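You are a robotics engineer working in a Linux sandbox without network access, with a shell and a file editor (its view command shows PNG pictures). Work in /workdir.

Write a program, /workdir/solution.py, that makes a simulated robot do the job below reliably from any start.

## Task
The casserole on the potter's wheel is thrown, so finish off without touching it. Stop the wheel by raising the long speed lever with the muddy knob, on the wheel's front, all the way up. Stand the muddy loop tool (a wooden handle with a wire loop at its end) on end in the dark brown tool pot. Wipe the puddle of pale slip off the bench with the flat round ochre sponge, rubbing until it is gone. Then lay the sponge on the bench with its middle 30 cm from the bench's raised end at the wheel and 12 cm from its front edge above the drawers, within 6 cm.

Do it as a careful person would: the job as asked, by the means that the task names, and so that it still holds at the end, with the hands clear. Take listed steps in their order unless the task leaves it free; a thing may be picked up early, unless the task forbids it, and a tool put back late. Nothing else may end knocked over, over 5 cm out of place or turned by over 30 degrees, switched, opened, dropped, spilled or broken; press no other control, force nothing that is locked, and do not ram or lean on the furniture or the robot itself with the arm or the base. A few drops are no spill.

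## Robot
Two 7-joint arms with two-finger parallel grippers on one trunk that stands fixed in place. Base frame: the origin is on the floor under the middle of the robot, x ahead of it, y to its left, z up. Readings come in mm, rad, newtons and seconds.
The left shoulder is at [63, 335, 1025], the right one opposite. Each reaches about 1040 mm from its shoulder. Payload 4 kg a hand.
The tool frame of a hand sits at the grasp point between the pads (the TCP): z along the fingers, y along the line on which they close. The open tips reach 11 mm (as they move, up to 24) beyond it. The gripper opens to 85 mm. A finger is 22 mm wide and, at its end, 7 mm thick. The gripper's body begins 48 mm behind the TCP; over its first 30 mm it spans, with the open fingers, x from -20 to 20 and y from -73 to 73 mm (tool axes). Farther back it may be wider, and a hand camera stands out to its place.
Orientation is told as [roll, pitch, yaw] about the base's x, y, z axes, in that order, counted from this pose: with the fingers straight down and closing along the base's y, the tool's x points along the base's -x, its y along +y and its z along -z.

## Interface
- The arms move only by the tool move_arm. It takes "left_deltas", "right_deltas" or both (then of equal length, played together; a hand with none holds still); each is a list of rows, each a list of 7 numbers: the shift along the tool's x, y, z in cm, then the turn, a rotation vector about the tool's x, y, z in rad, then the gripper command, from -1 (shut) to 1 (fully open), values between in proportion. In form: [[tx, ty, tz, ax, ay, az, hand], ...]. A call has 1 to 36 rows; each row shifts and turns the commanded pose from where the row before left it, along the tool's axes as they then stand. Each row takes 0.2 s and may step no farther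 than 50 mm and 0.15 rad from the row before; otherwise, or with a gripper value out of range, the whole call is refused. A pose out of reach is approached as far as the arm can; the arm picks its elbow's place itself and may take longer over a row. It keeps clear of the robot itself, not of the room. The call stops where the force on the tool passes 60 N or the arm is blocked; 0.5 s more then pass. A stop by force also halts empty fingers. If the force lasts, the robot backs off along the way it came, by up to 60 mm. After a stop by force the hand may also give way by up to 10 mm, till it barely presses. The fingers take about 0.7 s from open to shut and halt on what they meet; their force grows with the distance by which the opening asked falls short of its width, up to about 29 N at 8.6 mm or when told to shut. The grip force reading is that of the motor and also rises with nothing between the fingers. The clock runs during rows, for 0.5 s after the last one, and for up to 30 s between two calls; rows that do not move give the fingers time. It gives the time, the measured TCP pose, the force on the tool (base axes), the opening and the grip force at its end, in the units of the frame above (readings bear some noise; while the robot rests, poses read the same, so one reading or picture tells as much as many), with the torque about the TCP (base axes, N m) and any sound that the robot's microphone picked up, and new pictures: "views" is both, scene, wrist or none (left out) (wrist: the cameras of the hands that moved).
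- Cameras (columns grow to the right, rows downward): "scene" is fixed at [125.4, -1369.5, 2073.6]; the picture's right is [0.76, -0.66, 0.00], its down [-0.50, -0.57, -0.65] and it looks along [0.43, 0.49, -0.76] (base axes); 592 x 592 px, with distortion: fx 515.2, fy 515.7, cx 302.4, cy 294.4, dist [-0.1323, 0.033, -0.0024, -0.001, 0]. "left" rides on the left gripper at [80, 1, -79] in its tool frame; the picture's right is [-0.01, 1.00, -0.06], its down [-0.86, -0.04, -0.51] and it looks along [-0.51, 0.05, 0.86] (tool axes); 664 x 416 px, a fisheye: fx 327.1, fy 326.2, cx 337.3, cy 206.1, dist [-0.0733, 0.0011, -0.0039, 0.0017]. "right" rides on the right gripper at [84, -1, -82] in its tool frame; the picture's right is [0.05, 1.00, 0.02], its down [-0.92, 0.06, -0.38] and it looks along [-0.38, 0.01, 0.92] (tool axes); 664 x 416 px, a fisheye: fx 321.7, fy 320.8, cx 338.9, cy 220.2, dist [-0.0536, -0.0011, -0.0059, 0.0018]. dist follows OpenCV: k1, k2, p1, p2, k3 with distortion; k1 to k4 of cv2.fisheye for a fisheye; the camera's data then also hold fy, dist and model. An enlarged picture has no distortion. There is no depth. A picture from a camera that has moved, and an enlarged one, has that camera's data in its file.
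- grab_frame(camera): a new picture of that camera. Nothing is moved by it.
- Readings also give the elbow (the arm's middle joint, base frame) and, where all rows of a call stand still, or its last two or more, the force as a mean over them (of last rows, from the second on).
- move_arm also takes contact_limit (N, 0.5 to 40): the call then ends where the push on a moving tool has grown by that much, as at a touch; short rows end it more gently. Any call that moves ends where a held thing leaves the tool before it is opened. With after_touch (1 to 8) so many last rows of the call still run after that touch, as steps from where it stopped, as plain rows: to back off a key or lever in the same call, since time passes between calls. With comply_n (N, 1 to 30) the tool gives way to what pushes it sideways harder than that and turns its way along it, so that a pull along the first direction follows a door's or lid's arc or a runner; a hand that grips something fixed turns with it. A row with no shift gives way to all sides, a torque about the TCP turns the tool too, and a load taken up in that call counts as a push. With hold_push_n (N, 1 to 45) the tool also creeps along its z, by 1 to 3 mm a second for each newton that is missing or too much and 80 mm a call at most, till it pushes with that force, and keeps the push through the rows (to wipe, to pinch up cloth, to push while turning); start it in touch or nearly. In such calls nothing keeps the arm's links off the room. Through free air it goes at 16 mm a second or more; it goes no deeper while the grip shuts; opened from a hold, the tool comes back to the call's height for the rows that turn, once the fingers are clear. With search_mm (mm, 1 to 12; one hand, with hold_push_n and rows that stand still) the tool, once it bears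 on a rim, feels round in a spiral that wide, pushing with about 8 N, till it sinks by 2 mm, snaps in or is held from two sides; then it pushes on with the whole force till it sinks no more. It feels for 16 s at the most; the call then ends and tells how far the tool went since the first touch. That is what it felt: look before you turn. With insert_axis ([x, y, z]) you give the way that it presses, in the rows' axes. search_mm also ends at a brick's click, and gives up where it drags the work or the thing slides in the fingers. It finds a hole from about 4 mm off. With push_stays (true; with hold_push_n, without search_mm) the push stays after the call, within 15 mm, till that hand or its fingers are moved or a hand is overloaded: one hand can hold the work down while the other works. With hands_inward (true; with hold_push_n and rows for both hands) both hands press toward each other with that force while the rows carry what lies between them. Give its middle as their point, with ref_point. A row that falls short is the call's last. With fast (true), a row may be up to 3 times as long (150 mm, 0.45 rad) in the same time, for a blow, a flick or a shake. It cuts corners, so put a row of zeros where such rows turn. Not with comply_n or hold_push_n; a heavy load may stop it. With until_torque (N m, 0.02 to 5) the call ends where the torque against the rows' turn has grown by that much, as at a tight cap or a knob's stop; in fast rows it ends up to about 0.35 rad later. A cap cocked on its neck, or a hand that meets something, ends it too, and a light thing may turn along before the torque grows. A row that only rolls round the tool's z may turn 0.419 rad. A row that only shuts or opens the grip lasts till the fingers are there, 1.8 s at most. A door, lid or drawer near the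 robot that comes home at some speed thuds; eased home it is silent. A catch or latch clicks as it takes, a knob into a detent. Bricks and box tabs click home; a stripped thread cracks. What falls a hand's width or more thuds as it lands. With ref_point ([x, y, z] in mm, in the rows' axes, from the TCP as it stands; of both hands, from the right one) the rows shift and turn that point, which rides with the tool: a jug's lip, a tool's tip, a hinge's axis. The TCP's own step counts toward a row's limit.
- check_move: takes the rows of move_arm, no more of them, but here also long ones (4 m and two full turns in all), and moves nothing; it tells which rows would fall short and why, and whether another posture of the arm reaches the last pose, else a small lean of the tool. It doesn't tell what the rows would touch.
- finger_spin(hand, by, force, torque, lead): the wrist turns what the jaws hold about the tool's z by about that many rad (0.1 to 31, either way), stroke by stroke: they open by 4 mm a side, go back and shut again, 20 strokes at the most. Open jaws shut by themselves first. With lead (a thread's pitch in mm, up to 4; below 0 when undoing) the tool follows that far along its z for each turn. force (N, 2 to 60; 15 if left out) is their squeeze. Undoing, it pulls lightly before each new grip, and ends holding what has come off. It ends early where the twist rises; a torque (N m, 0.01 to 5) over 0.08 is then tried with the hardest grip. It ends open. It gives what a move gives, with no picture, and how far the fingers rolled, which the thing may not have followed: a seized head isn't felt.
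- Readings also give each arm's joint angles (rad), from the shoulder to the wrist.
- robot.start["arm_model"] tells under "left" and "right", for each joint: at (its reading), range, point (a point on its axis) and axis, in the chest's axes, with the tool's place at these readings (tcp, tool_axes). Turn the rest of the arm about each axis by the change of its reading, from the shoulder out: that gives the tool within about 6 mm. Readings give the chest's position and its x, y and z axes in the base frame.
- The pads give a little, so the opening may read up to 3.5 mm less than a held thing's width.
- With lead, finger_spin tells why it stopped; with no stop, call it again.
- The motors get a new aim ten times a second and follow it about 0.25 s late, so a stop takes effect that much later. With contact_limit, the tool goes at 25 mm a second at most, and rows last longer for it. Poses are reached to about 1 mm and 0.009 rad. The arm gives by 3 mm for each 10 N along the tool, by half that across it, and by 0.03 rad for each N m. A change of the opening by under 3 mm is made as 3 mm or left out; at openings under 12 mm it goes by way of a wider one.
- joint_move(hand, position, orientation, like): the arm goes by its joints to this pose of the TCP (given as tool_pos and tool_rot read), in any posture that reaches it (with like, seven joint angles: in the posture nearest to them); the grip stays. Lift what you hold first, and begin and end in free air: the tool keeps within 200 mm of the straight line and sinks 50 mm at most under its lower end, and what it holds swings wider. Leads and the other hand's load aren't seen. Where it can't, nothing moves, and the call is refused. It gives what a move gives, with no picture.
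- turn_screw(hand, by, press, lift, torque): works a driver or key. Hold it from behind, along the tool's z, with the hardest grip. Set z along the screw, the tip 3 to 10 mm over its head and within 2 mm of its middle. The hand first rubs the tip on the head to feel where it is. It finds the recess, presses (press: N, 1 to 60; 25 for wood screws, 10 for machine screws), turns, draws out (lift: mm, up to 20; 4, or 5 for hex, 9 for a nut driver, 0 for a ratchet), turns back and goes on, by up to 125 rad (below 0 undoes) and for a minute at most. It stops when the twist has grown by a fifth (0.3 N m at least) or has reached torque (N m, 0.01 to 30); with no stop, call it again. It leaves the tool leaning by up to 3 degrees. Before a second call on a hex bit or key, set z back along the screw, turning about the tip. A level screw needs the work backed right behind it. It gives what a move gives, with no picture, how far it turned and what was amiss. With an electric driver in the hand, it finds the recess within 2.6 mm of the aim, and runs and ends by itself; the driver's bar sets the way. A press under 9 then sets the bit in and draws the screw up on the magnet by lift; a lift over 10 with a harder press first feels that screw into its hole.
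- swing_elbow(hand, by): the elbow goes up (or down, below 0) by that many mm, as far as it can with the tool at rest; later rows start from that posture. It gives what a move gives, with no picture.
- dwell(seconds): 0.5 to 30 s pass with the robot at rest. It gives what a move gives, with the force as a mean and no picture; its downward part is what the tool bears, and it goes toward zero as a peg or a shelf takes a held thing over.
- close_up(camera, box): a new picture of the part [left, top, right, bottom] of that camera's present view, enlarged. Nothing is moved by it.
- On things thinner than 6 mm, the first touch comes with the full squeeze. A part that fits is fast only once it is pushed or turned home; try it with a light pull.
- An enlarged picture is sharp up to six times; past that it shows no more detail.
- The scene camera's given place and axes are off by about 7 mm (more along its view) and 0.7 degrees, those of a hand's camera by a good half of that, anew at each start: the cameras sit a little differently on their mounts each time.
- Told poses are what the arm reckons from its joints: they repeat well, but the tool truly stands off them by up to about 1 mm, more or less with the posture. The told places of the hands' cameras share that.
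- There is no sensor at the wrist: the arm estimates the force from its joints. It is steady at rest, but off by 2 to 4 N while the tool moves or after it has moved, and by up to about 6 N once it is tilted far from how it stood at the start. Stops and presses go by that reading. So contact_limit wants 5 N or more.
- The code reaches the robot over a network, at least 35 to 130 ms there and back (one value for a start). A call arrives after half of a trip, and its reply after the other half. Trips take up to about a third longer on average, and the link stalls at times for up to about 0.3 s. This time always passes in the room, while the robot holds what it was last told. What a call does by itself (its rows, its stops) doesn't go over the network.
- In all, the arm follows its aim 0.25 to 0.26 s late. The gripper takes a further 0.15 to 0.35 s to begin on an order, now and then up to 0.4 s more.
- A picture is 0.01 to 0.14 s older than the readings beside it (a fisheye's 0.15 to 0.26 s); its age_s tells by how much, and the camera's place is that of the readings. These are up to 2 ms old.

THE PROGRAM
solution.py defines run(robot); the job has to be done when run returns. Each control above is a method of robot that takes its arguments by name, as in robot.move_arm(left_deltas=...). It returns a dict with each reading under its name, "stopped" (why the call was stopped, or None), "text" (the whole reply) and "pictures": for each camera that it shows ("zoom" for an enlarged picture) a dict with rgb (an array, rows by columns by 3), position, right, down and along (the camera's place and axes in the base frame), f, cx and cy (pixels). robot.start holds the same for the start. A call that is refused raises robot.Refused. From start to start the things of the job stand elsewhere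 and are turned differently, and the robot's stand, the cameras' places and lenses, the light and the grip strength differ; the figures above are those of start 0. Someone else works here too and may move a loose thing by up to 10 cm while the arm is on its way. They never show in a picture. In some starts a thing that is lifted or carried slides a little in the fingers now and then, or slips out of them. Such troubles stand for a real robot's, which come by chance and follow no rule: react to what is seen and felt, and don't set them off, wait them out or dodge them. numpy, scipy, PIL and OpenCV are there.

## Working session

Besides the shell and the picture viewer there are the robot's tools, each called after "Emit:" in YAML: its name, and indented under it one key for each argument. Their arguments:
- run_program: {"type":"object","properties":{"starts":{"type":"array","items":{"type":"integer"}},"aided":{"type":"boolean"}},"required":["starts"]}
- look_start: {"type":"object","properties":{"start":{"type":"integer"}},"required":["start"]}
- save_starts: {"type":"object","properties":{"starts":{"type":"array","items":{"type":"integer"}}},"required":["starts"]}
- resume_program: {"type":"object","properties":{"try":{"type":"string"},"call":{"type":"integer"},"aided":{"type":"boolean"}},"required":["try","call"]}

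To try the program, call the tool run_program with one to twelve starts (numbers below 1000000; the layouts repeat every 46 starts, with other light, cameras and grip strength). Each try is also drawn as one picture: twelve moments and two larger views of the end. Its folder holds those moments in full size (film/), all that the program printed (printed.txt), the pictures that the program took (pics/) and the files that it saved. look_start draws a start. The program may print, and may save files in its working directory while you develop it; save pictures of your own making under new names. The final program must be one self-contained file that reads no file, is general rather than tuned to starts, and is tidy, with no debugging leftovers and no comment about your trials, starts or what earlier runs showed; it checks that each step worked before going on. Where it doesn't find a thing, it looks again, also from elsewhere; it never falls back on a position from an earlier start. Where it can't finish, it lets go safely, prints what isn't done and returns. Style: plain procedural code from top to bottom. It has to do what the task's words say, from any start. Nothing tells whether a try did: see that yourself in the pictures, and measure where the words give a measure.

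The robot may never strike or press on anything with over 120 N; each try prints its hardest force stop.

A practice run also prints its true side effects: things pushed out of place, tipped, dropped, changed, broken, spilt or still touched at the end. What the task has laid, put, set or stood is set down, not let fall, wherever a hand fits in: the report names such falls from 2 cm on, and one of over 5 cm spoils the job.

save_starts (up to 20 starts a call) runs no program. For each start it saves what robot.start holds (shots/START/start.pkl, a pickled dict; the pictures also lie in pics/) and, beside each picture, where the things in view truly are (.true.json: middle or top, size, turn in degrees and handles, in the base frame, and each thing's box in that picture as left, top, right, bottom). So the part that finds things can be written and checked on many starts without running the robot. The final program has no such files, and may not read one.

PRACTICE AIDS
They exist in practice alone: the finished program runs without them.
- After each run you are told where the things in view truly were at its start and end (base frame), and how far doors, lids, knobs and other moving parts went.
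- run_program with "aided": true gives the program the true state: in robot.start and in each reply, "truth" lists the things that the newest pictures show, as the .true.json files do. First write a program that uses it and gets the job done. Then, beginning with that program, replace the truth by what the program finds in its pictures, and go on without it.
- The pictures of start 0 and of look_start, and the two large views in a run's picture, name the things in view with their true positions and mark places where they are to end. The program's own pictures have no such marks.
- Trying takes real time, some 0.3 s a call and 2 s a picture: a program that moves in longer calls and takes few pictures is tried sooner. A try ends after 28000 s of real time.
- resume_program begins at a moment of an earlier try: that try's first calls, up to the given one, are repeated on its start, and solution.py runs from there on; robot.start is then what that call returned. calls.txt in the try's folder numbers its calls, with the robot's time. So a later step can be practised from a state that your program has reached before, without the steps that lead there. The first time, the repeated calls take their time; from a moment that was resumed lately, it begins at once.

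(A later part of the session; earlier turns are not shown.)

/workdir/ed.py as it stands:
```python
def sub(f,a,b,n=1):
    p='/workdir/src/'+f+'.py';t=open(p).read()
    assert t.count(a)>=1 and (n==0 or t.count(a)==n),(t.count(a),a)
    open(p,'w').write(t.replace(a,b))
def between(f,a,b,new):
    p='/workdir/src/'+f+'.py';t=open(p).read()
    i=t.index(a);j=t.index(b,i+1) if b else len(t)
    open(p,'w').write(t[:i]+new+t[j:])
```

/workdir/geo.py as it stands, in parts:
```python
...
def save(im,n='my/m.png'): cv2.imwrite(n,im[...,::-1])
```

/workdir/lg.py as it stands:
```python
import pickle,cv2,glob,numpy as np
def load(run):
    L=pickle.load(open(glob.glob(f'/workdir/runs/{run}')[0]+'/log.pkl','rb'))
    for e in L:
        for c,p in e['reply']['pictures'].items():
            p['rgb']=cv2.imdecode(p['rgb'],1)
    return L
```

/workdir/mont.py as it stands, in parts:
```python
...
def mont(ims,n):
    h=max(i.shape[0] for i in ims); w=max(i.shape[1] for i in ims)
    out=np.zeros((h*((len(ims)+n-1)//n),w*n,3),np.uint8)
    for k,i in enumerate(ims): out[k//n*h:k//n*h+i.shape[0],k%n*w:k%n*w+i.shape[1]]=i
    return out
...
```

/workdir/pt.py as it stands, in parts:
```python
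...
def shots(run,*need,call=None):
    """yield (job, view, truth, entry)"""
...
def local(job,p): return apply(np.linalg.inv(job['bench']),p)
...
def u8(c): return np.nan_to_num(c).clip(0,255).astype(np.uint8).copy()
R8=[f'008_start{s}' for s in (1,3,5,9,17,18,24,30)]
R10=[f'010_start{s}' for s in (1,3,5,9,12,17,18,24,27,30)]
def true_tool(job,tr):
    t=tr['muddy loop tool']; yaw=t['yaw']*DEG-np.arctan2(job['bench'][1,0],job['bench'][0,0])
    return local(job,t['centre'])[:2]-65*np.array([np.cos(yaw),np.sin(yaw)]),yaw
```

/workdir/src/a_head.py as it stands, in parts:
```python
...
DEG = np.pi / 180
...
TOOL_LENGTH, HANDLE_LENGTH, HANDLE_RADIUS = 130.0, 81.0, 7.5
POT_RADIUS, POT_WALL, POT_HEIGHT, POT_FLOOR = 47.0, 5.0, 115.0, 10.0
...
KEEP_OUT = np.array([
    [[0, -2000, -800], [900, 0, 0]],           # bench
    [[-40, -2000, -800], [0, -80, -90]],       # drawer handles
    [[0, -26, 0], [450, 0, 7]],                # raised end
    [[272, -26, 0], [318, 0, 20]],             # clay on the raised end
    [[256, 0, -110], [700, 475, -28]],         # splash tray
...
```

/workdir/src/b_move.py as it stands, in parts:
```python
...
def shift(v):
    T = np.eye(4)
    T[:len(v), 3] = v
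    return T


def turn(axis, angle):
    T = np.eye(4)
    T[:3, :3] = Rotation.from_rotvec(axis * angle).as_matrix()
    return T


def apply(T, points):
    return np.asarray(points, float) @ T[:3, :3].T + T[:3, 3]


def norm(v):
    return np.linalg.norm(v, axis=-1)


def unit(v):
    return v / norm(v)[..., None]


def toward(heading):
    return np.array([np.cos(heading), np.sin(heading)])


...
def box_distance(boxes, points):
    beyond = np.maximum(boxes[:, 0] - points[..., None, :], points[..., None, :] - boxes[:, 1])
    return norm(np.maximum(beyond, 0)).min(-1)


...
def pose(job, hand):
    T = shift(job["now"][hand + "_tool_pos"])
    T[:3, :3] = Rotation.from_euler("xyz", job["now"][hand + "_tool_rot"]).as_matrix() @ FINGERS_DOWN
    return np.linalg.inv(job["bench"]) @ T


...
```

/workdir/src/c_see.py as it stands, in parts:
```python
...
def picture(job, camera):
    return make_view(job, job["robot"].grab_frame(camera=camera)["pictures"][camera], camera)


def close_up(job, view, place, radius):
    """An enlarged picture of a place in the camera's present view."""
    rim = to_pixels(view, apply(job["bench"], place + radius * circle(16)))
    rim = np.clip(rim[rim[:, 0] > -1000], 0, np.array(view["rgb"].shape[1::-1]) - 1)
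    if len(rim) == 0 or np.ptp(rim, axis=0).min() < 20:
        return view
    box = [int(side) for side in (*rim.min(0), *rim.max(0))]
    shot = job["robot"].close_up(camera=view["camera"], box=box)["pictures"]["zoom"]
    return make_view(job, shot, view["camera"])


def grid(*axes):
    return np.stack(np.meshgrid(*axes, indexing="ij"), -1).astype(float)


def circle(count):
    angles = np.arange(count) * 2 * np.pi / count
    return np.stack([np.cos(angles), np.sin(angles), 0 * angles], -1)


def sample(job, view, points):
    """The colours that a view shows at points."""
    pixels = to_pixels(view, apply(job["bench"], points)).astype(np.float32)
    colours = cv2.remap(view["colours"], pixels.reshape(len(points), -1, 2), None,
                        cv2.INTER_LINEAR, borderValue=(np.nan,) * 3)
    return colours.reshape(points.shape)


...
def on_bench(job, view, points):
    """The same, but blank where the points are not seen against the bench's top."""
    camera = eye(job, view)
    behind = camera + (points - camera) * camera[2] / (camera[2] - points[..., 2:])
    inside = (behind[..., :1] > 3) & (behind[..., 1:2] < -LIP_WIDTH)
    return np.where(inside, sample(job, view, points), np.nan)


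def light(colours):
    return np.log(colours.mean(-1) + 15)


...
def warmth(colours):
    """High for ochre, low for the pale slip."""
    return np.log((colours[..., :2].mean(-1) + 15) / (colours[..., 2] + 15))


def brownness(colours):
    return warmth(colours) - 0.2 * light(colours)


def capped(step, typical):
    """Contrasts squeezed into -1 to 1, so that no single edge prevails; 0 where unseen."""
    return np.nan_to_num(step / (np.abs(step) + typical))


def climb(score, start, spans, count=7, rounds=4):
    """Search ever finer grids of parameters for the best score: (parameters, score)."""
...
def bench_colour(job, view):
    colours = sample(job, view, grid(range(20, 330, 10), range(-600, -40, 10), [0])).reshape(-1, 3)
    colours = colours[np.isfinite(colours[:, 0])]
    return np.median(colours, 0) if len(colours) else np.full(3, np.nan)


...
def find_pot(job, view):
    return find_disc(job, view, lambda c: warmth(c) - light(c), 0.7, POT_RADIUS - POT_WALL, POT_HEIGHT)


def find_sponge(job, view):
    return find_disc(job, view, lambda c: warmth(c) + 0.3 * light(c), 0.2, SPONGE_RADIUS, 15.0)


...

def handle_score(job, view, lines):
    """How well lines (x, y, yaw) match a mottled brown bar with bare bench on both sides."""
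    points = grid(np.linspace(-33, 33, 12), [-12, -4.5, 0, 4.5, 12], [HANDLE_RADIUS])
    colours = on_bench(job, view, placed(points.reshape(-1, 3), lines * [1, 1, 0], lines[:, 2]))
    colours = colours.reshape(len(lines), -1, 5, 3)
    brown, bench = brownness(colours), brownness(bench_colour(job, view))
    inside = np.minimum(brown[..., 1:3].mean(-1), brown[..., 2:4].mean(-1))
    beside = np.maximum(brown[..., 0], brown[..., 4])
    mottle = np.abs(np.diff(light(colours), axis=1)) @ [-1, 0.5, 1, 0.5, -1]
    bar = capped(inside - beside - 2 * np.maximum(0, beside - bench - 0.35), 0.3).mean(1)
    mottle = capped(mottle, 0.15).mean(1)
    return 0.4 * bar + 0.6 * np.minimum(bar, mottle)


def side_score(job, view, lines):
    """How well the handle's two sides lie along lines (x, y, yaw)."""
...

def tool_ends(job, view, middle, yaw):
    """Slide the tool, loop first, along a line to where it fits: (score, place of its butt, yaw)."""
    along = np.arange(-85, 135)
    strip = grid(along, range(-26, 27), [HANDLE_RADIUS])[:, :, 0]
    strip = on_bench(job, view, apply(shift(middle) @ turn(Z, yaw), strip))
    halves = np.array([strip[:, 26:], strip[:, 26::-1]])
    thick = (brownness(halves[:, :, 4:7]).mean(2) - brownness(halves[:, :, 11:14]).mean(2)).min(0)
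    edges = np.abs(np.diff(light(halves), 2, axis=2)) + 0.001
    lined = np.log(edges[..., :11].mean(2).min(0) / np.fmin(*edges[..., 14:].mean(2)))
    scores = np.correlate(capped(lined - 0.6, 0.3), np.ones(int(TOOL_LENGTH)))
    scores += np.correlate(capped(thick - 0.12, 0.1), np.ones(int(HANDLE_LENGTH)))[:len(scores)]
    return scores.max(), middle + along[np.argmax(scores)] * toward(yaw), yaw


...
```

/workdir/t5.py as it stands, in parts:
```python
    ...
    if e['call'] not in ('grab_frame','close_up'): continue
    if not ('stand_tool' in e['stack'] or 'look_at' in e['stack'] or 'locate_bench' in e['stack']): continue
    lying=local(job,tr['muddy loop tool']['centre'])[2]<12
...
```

View /workdir/my/a.png

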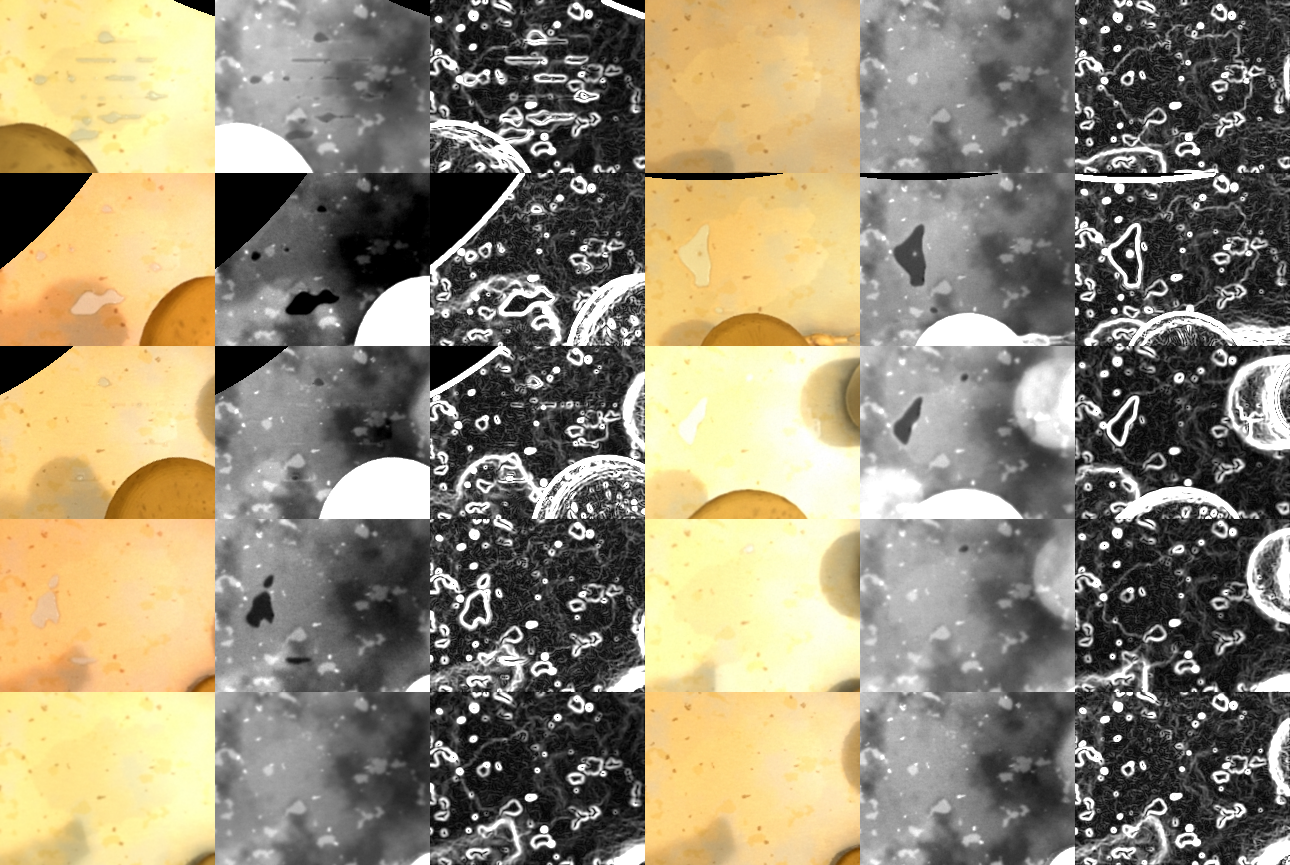

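```bash
cd /workdir && python - <<'E'
open('src/c_see.py','a').write('''

# ---------------------------------------------------------------- finding the slip

def find_slip(job, view):
    """Places (x, y) under slip: patches with a sharp rim that are paler than the bench around."""
    cells = grid(range(5, 420), range(-560, -28), [0])[:, :, 0]
    colours = cv2.GaussianBlur(sample(job, view, cells), (5, 5), 1)
    warm = warmth(colours) - warmth(bench_colour(job, view))
    rim = norm(norm(np.stack(np.gradient(np.log(colours + 15), axis=(0, 1)), -1)))
    relief = warm + 5 * rim
    slip = np.zeros(warm.shape, bool)
    for level in np.arange(-0.35, 0.2, 0.01):
        floor = ndimage.binary_dilation(relief < level - 0.05, iterations=2)
        basins, _ = ndimage.label(relief < level)
        for label, box in enumerate(ndimage.find_objects(basins), 1):
            box = tuple(slice(max(0, side.start - 7), side.stop + 7) for side in box)
            basin = basins[box] == label
            if not 6 < basin.sum() < 30000:
                continue
            basin = ndimage.binary_fill_holes(basin)
            shore = basin & ~ndimage.binary_erosion(basin)
            if floor[box][shore].mean() < 0.75:
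                continue
            away = ndimage.distance_transform_edt(~basin)
            paler = warm[box][(away > 3) & (away < 6)] - np.nanmedian(warm[box][basin])
            if (paler > 0.04).mean() > 0.6:
                slip[box] |= away < 1.5
    return cells[slip & (box_distance(KEEP_OUT, cells + Z) > 0)][:, :2]
''')
E
cat > t6.py <<'E'
from pt import *
import time
ims=[]
for run in R8+R10:
  V=[a for a in shots(run,'look_at',call='grab_frame') if 'wipe' in a[3]['stack'] or run[1]=='1']
  if run[1]=='0': V=[next(shots(run,'look_at',call='grab_frame'))]+V
  else: V+=list(shots(run,call='close_up'))[-1:]
  for job,view,tr,e in V:
    g=grid(np.arange(420,0,-2.6),np.arange(-30,-480,-2.8),[1])[:,:,0]
    im=u8(sample(job,view,g)); t=time.time(); P=find_slip(job,view); t=time.time()-t
    m=np.zeros(im.shape[:2],np.uint8)
    for x,y in P: m[min(int((420-x)/2.6),len(m)-1),min(m.shape[1]-1,max(0,int((-30-y)/2.8)))]=1
    cv2.drawContours(im,cv2.findContours(cv2.dilate(m,np.ones((3,3))),0,1)[0],-1,(0,0,255),1)
    cv2.putText(im,'%s %d'%(run[9:],len(P)),(2,12),0,.4,(0,160,255)); ims.append(im)
print(t);save(mont(ims,8),'my/a.png')
E
time python t6.py
```

```text
0.35422849655151367
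real	0m19.963s
user	0m18.640s
sys	0m1.561s
```

View /workdir/my/a.png

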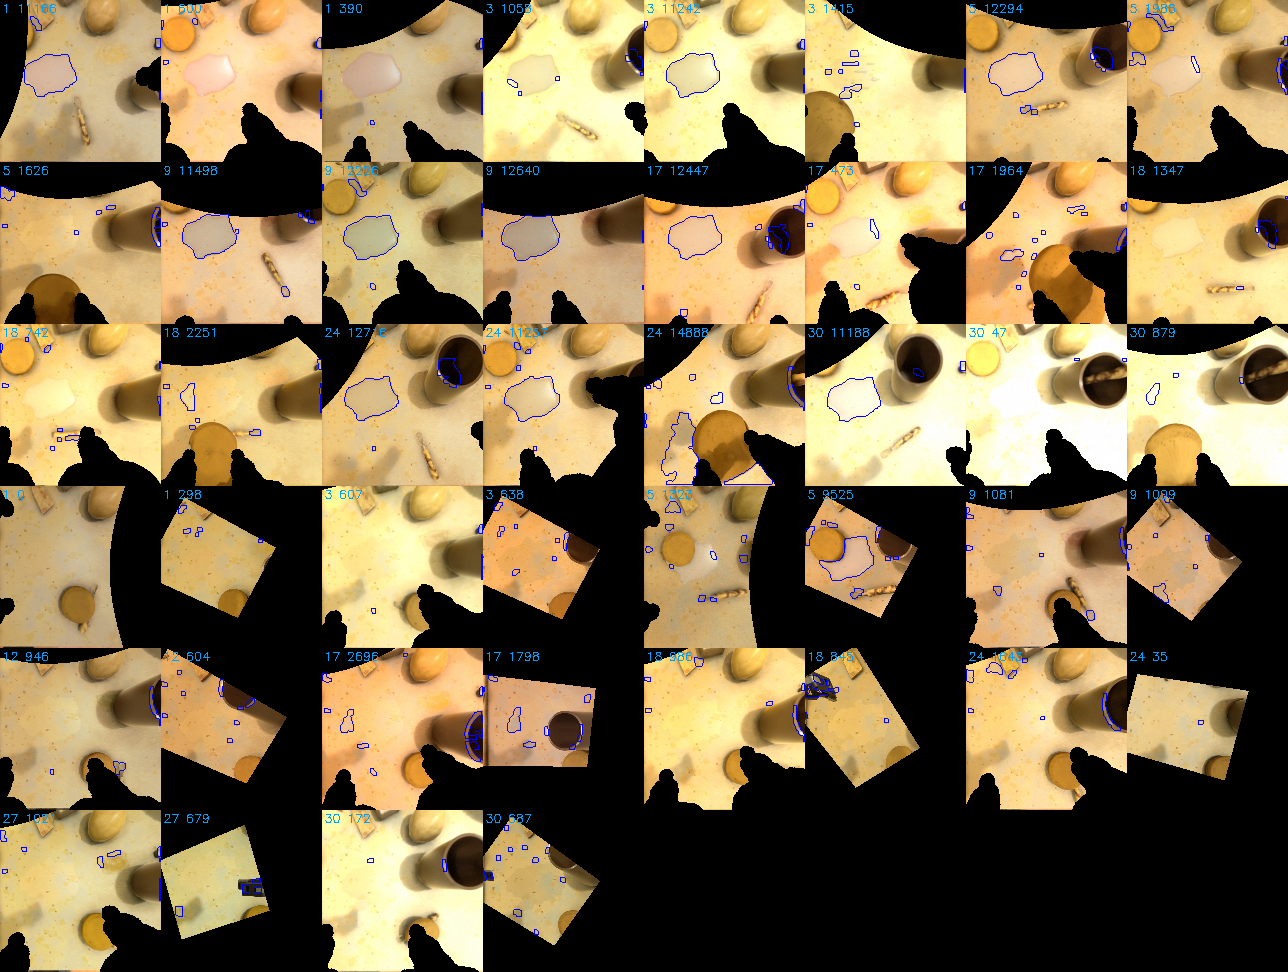

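```bash
cd /workdir && python - <<'E'
from ed import *
between('c_see','def find_slip',None,'''def patches(mask):
    """Each patch of a mask, holes filled, in a box with some room around it: (box, patch)."""
    labels, _ = ndimage.label(mask)
    for label, box in enumerate(ndimage.find_objects(labels), 1):
        box = tuple(slice(max(0, side.start - 7), side.stop + 7) for side in box)
        if 8 < (labels[box] == label).sum() < 30000:
            yield box, ndimage.binary_fill_holes(labels[box] == label)


def find_slip(job, view):
    """Which of the BENCH_CELLS lie in sharply rimmed patches paler than the bench around them."""
    colours, bench = cv2.GaussianBlur(sample(job, view, BENCH_CELLS), (5, 5), 1), bench_colour(job, view)
    warm, bright = warmth(colours) - warmth(bench), light(colours) - light(bench)
    edge = norm(norm(np.stack(np.gradient(np.log(colours + 15), axis=(0, 1)), -1)))
    rim = ndimage.maximum_filter(np.nan_to_num(edge), 7) > 0.015
    masks = [warm + 5 * edge < level for level in np.arange(-0.3, 0.15, 0.015)]
    masks += [ndimage.binary_opening(edge < level, iterations=6) for level in (0.008, 0.012, 0.016)]
    slip = np.zeros(warm.shape, bool)
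    for mask in masks:
        for box, patch in patches(mask):
            away, nearest = ndimage.distance_transform_edt(~patch, return_indices=True)
            paler = (warm[box] - warm[box][tuple(nearest)])[(away > 3) & (away < 6)] > 0.045
            likeness = min(rim[box][away == 1].mean(), (bright[box][patch] > -0.4).mean(),
                           paler.mean() + min(0.35, patch.sum() / 15000))
            if likeness > 0.9:
                slip[box] |= away < 1.5
    return slip
''')
sub('a_head','TRUNK =','BENCH_CELLS = np.mgrid[5:420, -560:-28, 0:1][..., 0].transpose(1, 2, 0).astype(float)\nTRUNK =')
E
sed -i 's/P=find_slip(job,view);/P=BENCH_CELLS[find_slip(job,view)][:,:2];/' t6.py; time python t6.py
```

```text
0.17746686935424805
real	0m12.601s
user	0m12.549s
sys	0m0.292s
```

View /workdir/my/a.png

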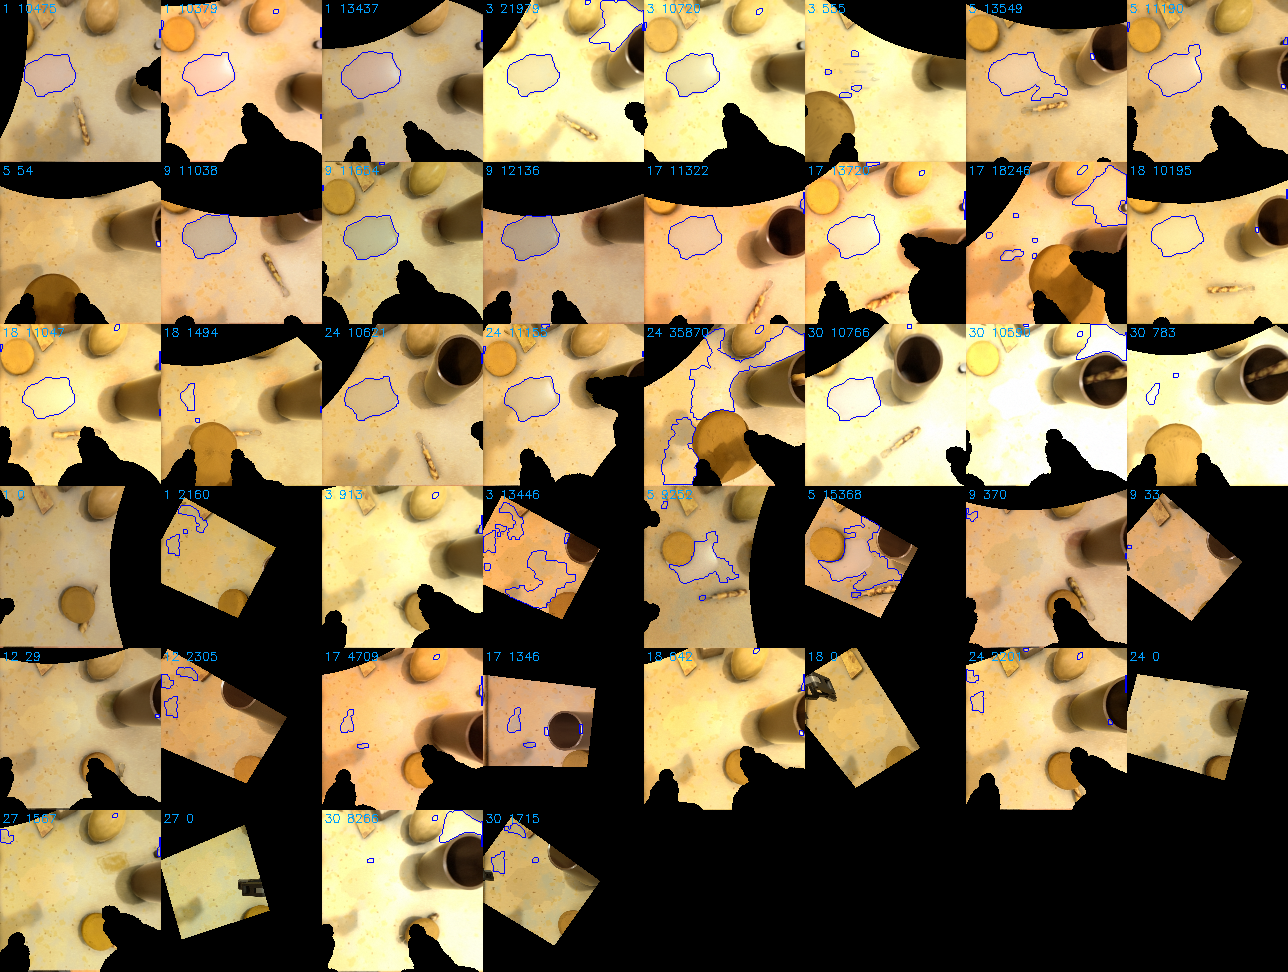

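```bash
cd /workdir && cat > t7.py <<'E'
from pt import *
np.set_printoptions(precision=2)
job,view,tr,e=next(shots('008_start1','look_at',call='grab_frame')); s=find_slip(job,view); l,_=ndimage.label(s); TRUE=l==np.argmax(np.bincount(l[l>0])); np.save('my/puddle.npy',TRUE)
P=BENCH_CELLS[TRUE]; print(P.min(0),P.max(0),P.mean(0)); ZONE=ndimage.distance_transform_edt(~TRUE)<6
F=[]
for run in R8+R10:
  for job,view,tr,e in shots(run):
    if e['call'] not in ('grab_frame','close_up'): continue
    if not ('look_at' in e['stack'] or 'locate_bench' in e['stack'] or e['call']=='close_up'): continue
    colours, bench = cv2.GaussianBlur(sample(job, view, BENCH_CELLS), (5, 5), 1), bench_colour(job, view)
    warm, bright = warmth(colours) - warmth(bench), light(colours) - light(bench)
    edge = norm(norm(np.stack(np.gradient(np.log(colours + 15), axis=(0, 1)), -1)))
    rim = ndimage.maximum_filter(np.nan_to_num(edge), 7) > 0.015
    masks = [warm + 5 * edge < level for level in np.arange(-0.3, 0.15, 0.015)]
    masks += [ndimage.binary_opening(edge < level, iterations=6) for level in (0.008, 0.012, 0.016)]
    for mask in masks:
        for box, patch in patches(mask):
            away, nearest = ndimage.distance_transform_edt(~patch, return_indices=True)
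            ring=(away > 3) & (away < 6)
            paler = (warm[box] - warm[box][tuple(nearest)])[ring] > 0.045
            db=(bright[box] - bright[box][tuple(nearest)])[ring]
            hull=cv2.contourArea(cv2.convexHull(np.argwhere(patch)))+1
            if paler.mean()>.4 and rim[box][away == 1].mean()>.5 and patch.sum()>500 and (bright[box][patch] > -0.4).mean()>.9:
              F.append([int(run[1:3]),int(run[9:]),e['n'],ZONE[box][patch].mean(),patch.sum(),rim[box][away == 1].mean(),paler.mean(),(paler&(db>-.13)).mean(),patch.sum()/hull,(edge[box][patch]>.012).mean()])
F=np.array(F); np.save('my/F.npy',F)
good=(F[:,3]>.98)&(F[:,4]>8500); bad=F[:,3]<.9
print('good',np.percentile(F[good][:,5:],[0,5,25,50],axis=0)); print('bad',np.percentile(F[bad][:,5:],[50,75,95,99,100],axis=0))
sc=F[:,5]+F[:,7]+2*F[:,8]
seen=set()
for i in np.argsort(-sc):
    if bad[i] and tuple(F[i,:3]) not in seen and len(seen)<10: seen.add(tuple(F[i,:3])); print(F[i],round(sc[i],2))
print(sorted([round(sc[good&(F[:,:3]==k).all(1)].max(),2) for k in np.unique(F[good][:,:3],axis=0)]))
print('big bad',np.sort(sc[bad&(F[:,4]>3000)])[-8:])
E
time python t7.py | sed 's/np.float64//g'
```

```text
[ 171. -239.    0.] [ 277. -100.    0.] [ 226.75 -170.1     0.  ]
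good [[0.59 0.4  0.32 0.87 0.  ]
 [0.79 0.48 0.47 0.91 0.  ]
 [0.96 0.65 0.62 0.93 0.03]
 [1.   0.78 0.77 0.94 0.06]]
bad [[0.87 0.51 0.44 0.72 0.14]
 [0.98 0.61 0.53 0.83 0.28]
 [1.   0.9  0.76 0.95 0.55]
 [1.   1.   1.   1.01 0.77]
 [1.   1.   1.   1.04 0.95]]
[  8.    30.    63.     0.79 576.     1.     1.     1.     0.96   0.32] 3.91
[ 10.    17.    26.     0.71 632.     1.     1.     1.     0.91   0.31] 3.82
[   8.     18.     63.      0.9  1183.      1.      1.      0.98    0.9     0.27] 3.79
[ 10.     9.    26.     0.   724.     1.     0.8    0.79   0.97   0.12] 3.74
[ 10.     3.    27.     0.   533.     1.     0.73   0.73   0.98   0.18] 3.69
[  8.     3.    18.     0.   561.     0.99   0.72   0.72   0.99   0.  ] 3.68
[ 10.     9.    27.     0.   586.     1.     0.84   0.8    0.92   0.2 ] 3.64
[  10.      9.     15.      0.39 2985.      1.      0.93    0.78    0.91    0.28] 3.59
[  8.    30.    46.     0.   715.     0.92   0.62   0.61   1.01   0.03] 3.56
[  8.    24.    63.     0.   506.     0.96   0.63   0.62   0.98   0.23] 3.55
[(3.0), (3.01), (3.01), (3.05), (3.24), (3.26), (3.48), (3.51), (3.54), (3.57), (3.61), (3.62), (3.66), (3.67), (3.68), (3.68), (3.69), (3.7), (3.7), (3.7), (3.72), (3.75), (3.75), (3.75), (3.76), (3.78), (3.78), (3.79), (3.8), (3.81), (3.81), (3.82), (3.83), (3.84), (3.84), (3.85), (3.86), (3.86), (3.89), (3.91)]
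big bad [3.47 3.48 3.5  3.51 3.52 3.52 3.52 3.58]
real	0m27.739s
user	0m27.437s
sys	0m0.596s
```

```bash
cd /workdir && python - <<'E'
from ed import *
between('c_see','            paler = (warm[box]',None,'''            warmer, brighter = ((shade[box] - shade[box][tuple(nearest)])[(away > 3) & (away < 6)]
                                for shade in (warm, bright))
            plump = patch.sum() > max(3000, 0.9 * cv2.contourArea(cv2.convexHull(np.argwhere(patch))))
            if (rim[box][away == 1].mean() > 0.85 and np.median(bright[box][patch]) > -0.4
                    and ((warmer > 0.045) & (brighter > -0.13)).mean() > (0.55 if plump else 0.9)):
                slip[box] |= away < 1.5
    return slip
''')
E
time python t6.py
```

```text
0.22358274459838867
real	0m14.971s
user	0m14.951s
sys	0m0.243s
```

View /workdir/my/a.png

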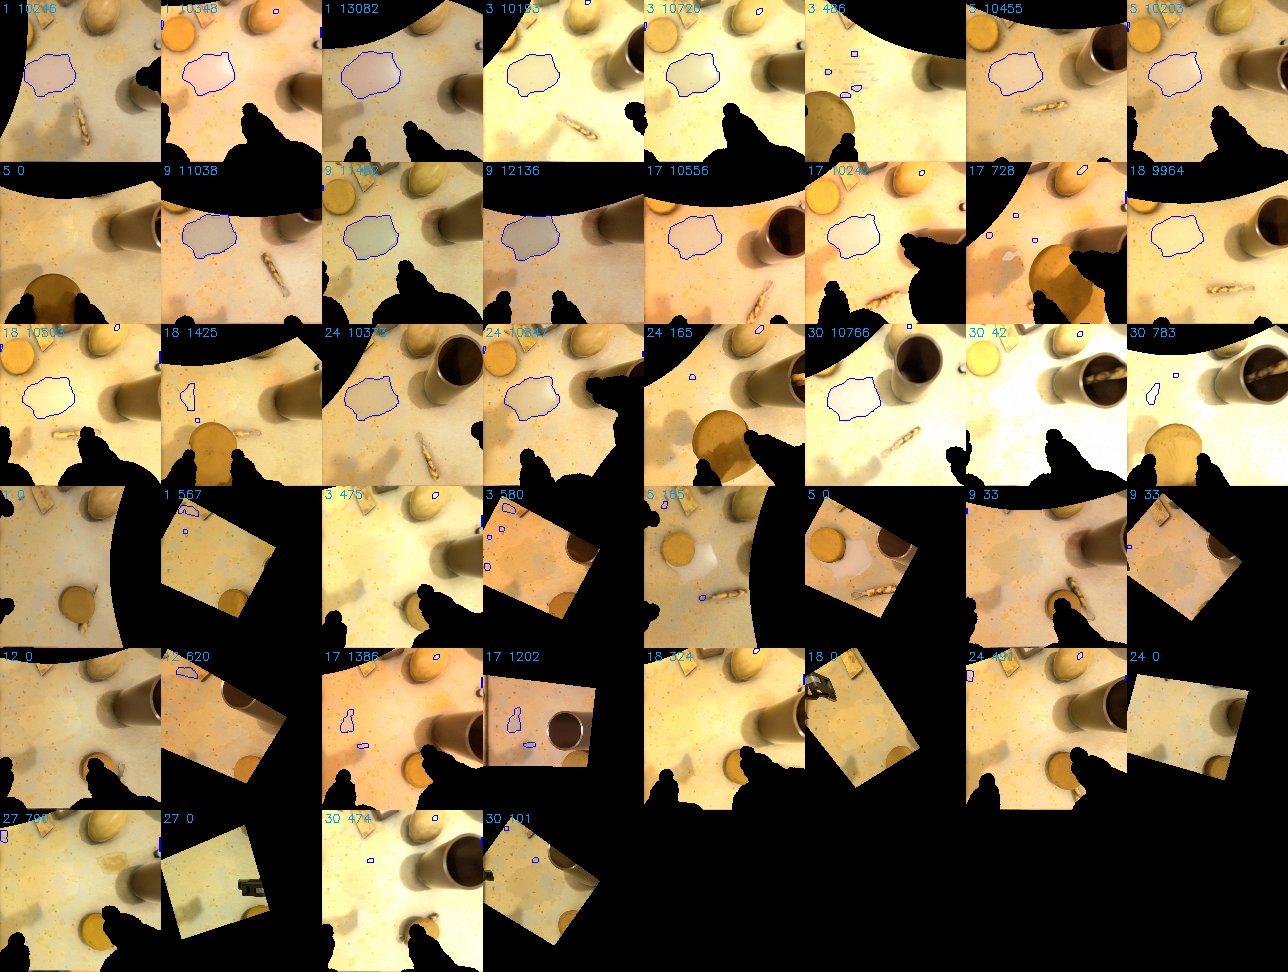

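```bash
cd /workdir && python - <<'E'
from ed import *
sub('c_see','(brighter > -0.13)','(brighter > -0.2)')
between('c_see','def tool_ends','# ---------------------------------------------------------------- finding the slip','''def tool_ends(job, view, line):
    """Slide the tool, loop first, along a line to where it fits: (score, line of its handle)."""
    along = np.arange(-85, 135)
    strip = on_bench(job, view, apply(lying(line), grid(along, range(-26, 27), [0])[:, :, 0]))
    halves = np.array([strip[:, 26:], strip[:, 26::-1]])
    thick = (brownness(halves[:, :, 4:7]).mean(2) - brownness(halves[:, :, 11:14]).mean(2)).min(0)
    edges = np.abs(np.diff(light(halves), 2, axis=2)) + 0.001
    lined = np.log(edges[..., :11].mean(2).min(0) / np.fmin(*edges[..., 14:].mean(2)))
    scores = np.correlate(capped(lined - 0.6, 0.3), np.ones(int(TOOL_LENGTH)))
    scores += np.correlate(capped(thick - 0.12, 0.1), np.ones(int(HANDLE_LENGTH)))[:len(scores)]
    middle = along[np.argmax(scores)] + HANDLE_LENGTH / 2
    return scores.max(), line + middle * lying(line)[:3, 0]


def find_tool(job, view):
    """The loop tool on the bench: x and y of the handle's middle, yaw toward the loop; or None."""
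    cells = BENCH_CELLS[::3, ::3] + HANDLE_RADIUS * Z
    brown = brownness(on_bench(job, view, cells)) - brownness(bench_colour(job, view))
    brown = ndimage.uniform_filter(np.nan_to_num(brown), 3)
    narrow = (brown - 1.5 * np.abs(ndimage.grey_opening(brown, 9))) * (box_distance(KEEP_OUT, cells) > 0)
    places = cells.reshape(-1, 3)[np.argsort(-narrow, axis=None)[:1000]] * [1, 1, 0]
    lines = np.vstack([places + yaw * Z for yaw in np.arange(0, 180, 6) * DEG])
    scores = handle_score(job, view, lines)
    if scores.max() < 0.25:
        return None
    line = lines[np.argmax(scores)]
    view = close_up(job, view, line * [1, 1, 0], 130)
    for _ in range(2):
        line, _ = climb(lambda rows: side_score(job, view, rows), line, [4, 4, 8 * DEG], 7, 3)
        (reverse, _), (score, line) = sorted((tool_ends(job, view, line + flip * Z)
                                              for flip in (0, np.pi)), key=lambda fit: fit[0])
    job["dbg"] = "%d %d/%d" % (100 * scores.max(), score, reverse)  #dbg
    return line if score > max(60, reverse + 8) else None


def mud_pattern(job, view, frames):
    """The light and dark marks along the top of the handle, for each pose that it might have."""
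    along, around = np.moveaxis(grid(np.arange(-39, 40, 1.5), [-0.5, 0, 0.5]), -1, 0)
    points = np.stack([along, HANDLE_RADIUS * np.sin(around), HANDLE_RADIUS * np.cos(around)], -1)
    shade = light(sample(job, view, np.array([apply(frame, points) for frame in frames])))
    marks = np.nan_to_num(ndimage.correlate1d(shade, [-1, -2, -2, -1, 0, 1, 2, 2, 1], 1))
    return unit(marks.reshape(len(frames), -1) + 1e-6)


def track_tool(job, view, line, pattern):
    """The handle's line, if its marks are still seen within a few mm of this one, else None."""
    line, match = climb(lambda rows: mud_pattern(job, view, [lying(row) for row in rows]) @ pattern,
                        line, [6, 6, 3 * DEG], 7, 2)
    job["dbg"] = "%d" % (100 * match)  #dbg
    return line if match > 0.6 else None


def pot_holds_tool(job, view):
    """Whether the ochre handle shows in the pot's dark mouth."""
    mouth = [*job["pot"], POT_HEIGHT] + np.sqrt(np.linspace(9, 37 ** 2, 20))[:, None, None] * circle(60)
    colours, bench = sample(job, view, mouth), bench_colour(job, view)
    job["dbg"] = ((light(colours) > light(bench) - 0.9) & (warmth(colours) > warmth(bench) + 0.1)).mean()  #dbg
    return ((light(colours) > light(bench) - 0.9) & (warmth(colours) > warmth(bench) + 0.1)).mean() > 0.03


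''')
sub('c_see','def handle_score','''def lying(line):
    """The pose of the tool on the bench: origin in the middle of its handle, x toward the loop."""
    return shift([*line[:2], HANDLE_RADIUS]) @ turn(Z, line[2])


def handle_score''')
sub('c_see','0.2 * light','0.3 * light')
sub('a_head','np.mgrid[5:420, -560:-28','np.mgrid[3:420, -640:-28')
E
cat > t5.py <<'E'
from pt import *
import pt,sys
rng=np.random.default_rng(0)
for run in R8:
  V=[a for a in shots(run,'stand_tool') if a[3]['call'] in ('grab_frame','close_up')]
  pt.close_up=lambda job,view,*a:V[1][1]
  job,view,tr,e=V[0]; line=find_tool(job,view); 
  def er(line,tr):
    if line is None: return None
    butt,yaw=true_tool(job,tr); d=apply(turn(Z,-yaw),[*(line[:2]-butt),0]); return '%.1f,%.1f,%.1f'%(d[0]-40.5,d[1],((line[2]-yaw)/DEG+180)%360-180)
  out=[job['dbg'],er(line,tr)]; pat=mud_pattern(job,view,[lying(line)])[0]; b0=true_tool(job,tr)[0]
  for job,view,tr,e in V[2:4]:
    l=track_tool(job,view,line,pat); out+=['| moved %.0f'%norm(true_tool(job,tr)[0]-b0),job['dbg'],er(l,tr)]
  f=[]
  for d in (-40,-30,-22,-15,15,22,30,40): track_tool(job,view,line+d*lying(line)[:3,0],pat); f.append(int(job['dbg']))
  out+=['false',max(f),'| pot']
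  for job,view,tr,e in shots(run,'look_at',call='grab_frame'):
    job['pot']=find_pot(job,view)
    if job['pot'] is not None: pot_holds_tool(job,view); out.append('%s%.3f'%('in' if local(job,tr['muddy loop tool']['centre'])[2]>30 else 'no',job['dbg']))
  print(run[9:],*out,'tilt',tr['muddy loop tool']['tilt'])
for run in R10:
  out=[]
  for job,view,tr,e in list(shots(run,'!locate_bench',call='grab_frame')):
    s=find_sponge(job,view); out.append('%s%s z%.0f'%('~' if s is None else '',(job['dbg'][0][:2]-local(job,tr['muddy round sponge']['centre'])[:2]).round().astype(int),pose(job,view['camera'])[2,3]))
    job['pot']=find_pot(job,view)
    if job['pot'] is not None: pot_holds_tool(job,view); out.append('no%.3f'%job['dbg'])
  print(run[9:],*out)
E
time python t5.py
```

```text
1 48 164/124 -0.2,-0.7,0.8 | moved 0 41 None | moved 0 69 0.9,-1.7,2.1 false 56 | pot in0.073 in0.077 in0.072 tilt 76
3 48 173/127 -1.4,-0.8,-0.2 | moved 0 87 -0.2,-0.1,1.5 | moved 0 68 -1.9,-2.6,3.8 false 54 | pot no0.000 in0.072 in0.072 tilt 72
5 45 149/95 -0.2,-0.3,1.8 | moved 0 94 1.2,0.2,1.8 | moved 0 89 0.7,0.9,1.8 false 54 | pot no0.000 in0.079 in0.061 tilt 79
9 57 168/119 -1.9,-1.0,0.6 | moved 0 86 2.6,-1.4,1.2 | moved 0 82 2.9,-0.8,0.6 false 79 | pot in0.084 in0.069 tilt 80Traceback (most recent call last):
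  File "/workdir/t5.py", line 11, in <module>
    out=[job['dbg'],er(line,tr)]; pat=mud_pattern(job,view,[lying(line)])[0]; b0=true_tool(job,tr)[0]
                                                            ~~~~~^^^^^^
  File "c_see", line 272, in lying
TypeError: 'NoneType' object is not subscriptable

real	0m6.951s
user	0m6.503s
sys	0m0.615s
```

```bash
cd /workdir && cat > t8.py <<'E'
from pt import *
import pt,sys
ims=[]
for run in ['008_start17','008_start9','008_start1']:
  V=[a for a in shots(run,'stand_tool') if a[3]['call'] in ('grab_frame','close_up')]
  pt.close_up=lambda job,view,*a:V[1][1]
  job,view,tr,e=V[0]; line=find_tool(job,view); print(job['dbg'],line,true_tool(job,tr),eye(job,view))
  for job,view,tr,e in V[:4]:
    b,y=true_tool(job,tr); L=lying([*(b+40.5*toward(y)),y])
    g=apply(L,grid(np.arange(-30,30,.5),np.arange(-60,100,.5),[0])[:,:,0][...,[1,0,2]])
    c=on_bench(job,view,g); ims.append(np.vstack([u8(c),u8(np.dstack([100+250*(brownness(c)-brownness(bench_colour(job,view)))]*3))]))
save(mont(ims,4),'my/a.png')
E
time python t8.py
```

```text
45 92/87 None (array([   3.9, -317.5]), np.float64(-0.5118306231547395)) [ 129.9 -257.5  343.2]
57 168/119 [ 146.  -339.4    3.7] (array([ 179.5, -320.3]), np.float64(-2.596835962968768)) [ 123.6 -264.3  331.8]
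48 164/124 [  84.9 -264.9    0.3] (array([  45.8, -274.7]), np.float64(0.26435647176490396)) [ 135.2 -259.3  338.6]
real	0m2.500s
user	0m2.263s
sys	0m0.451s
```

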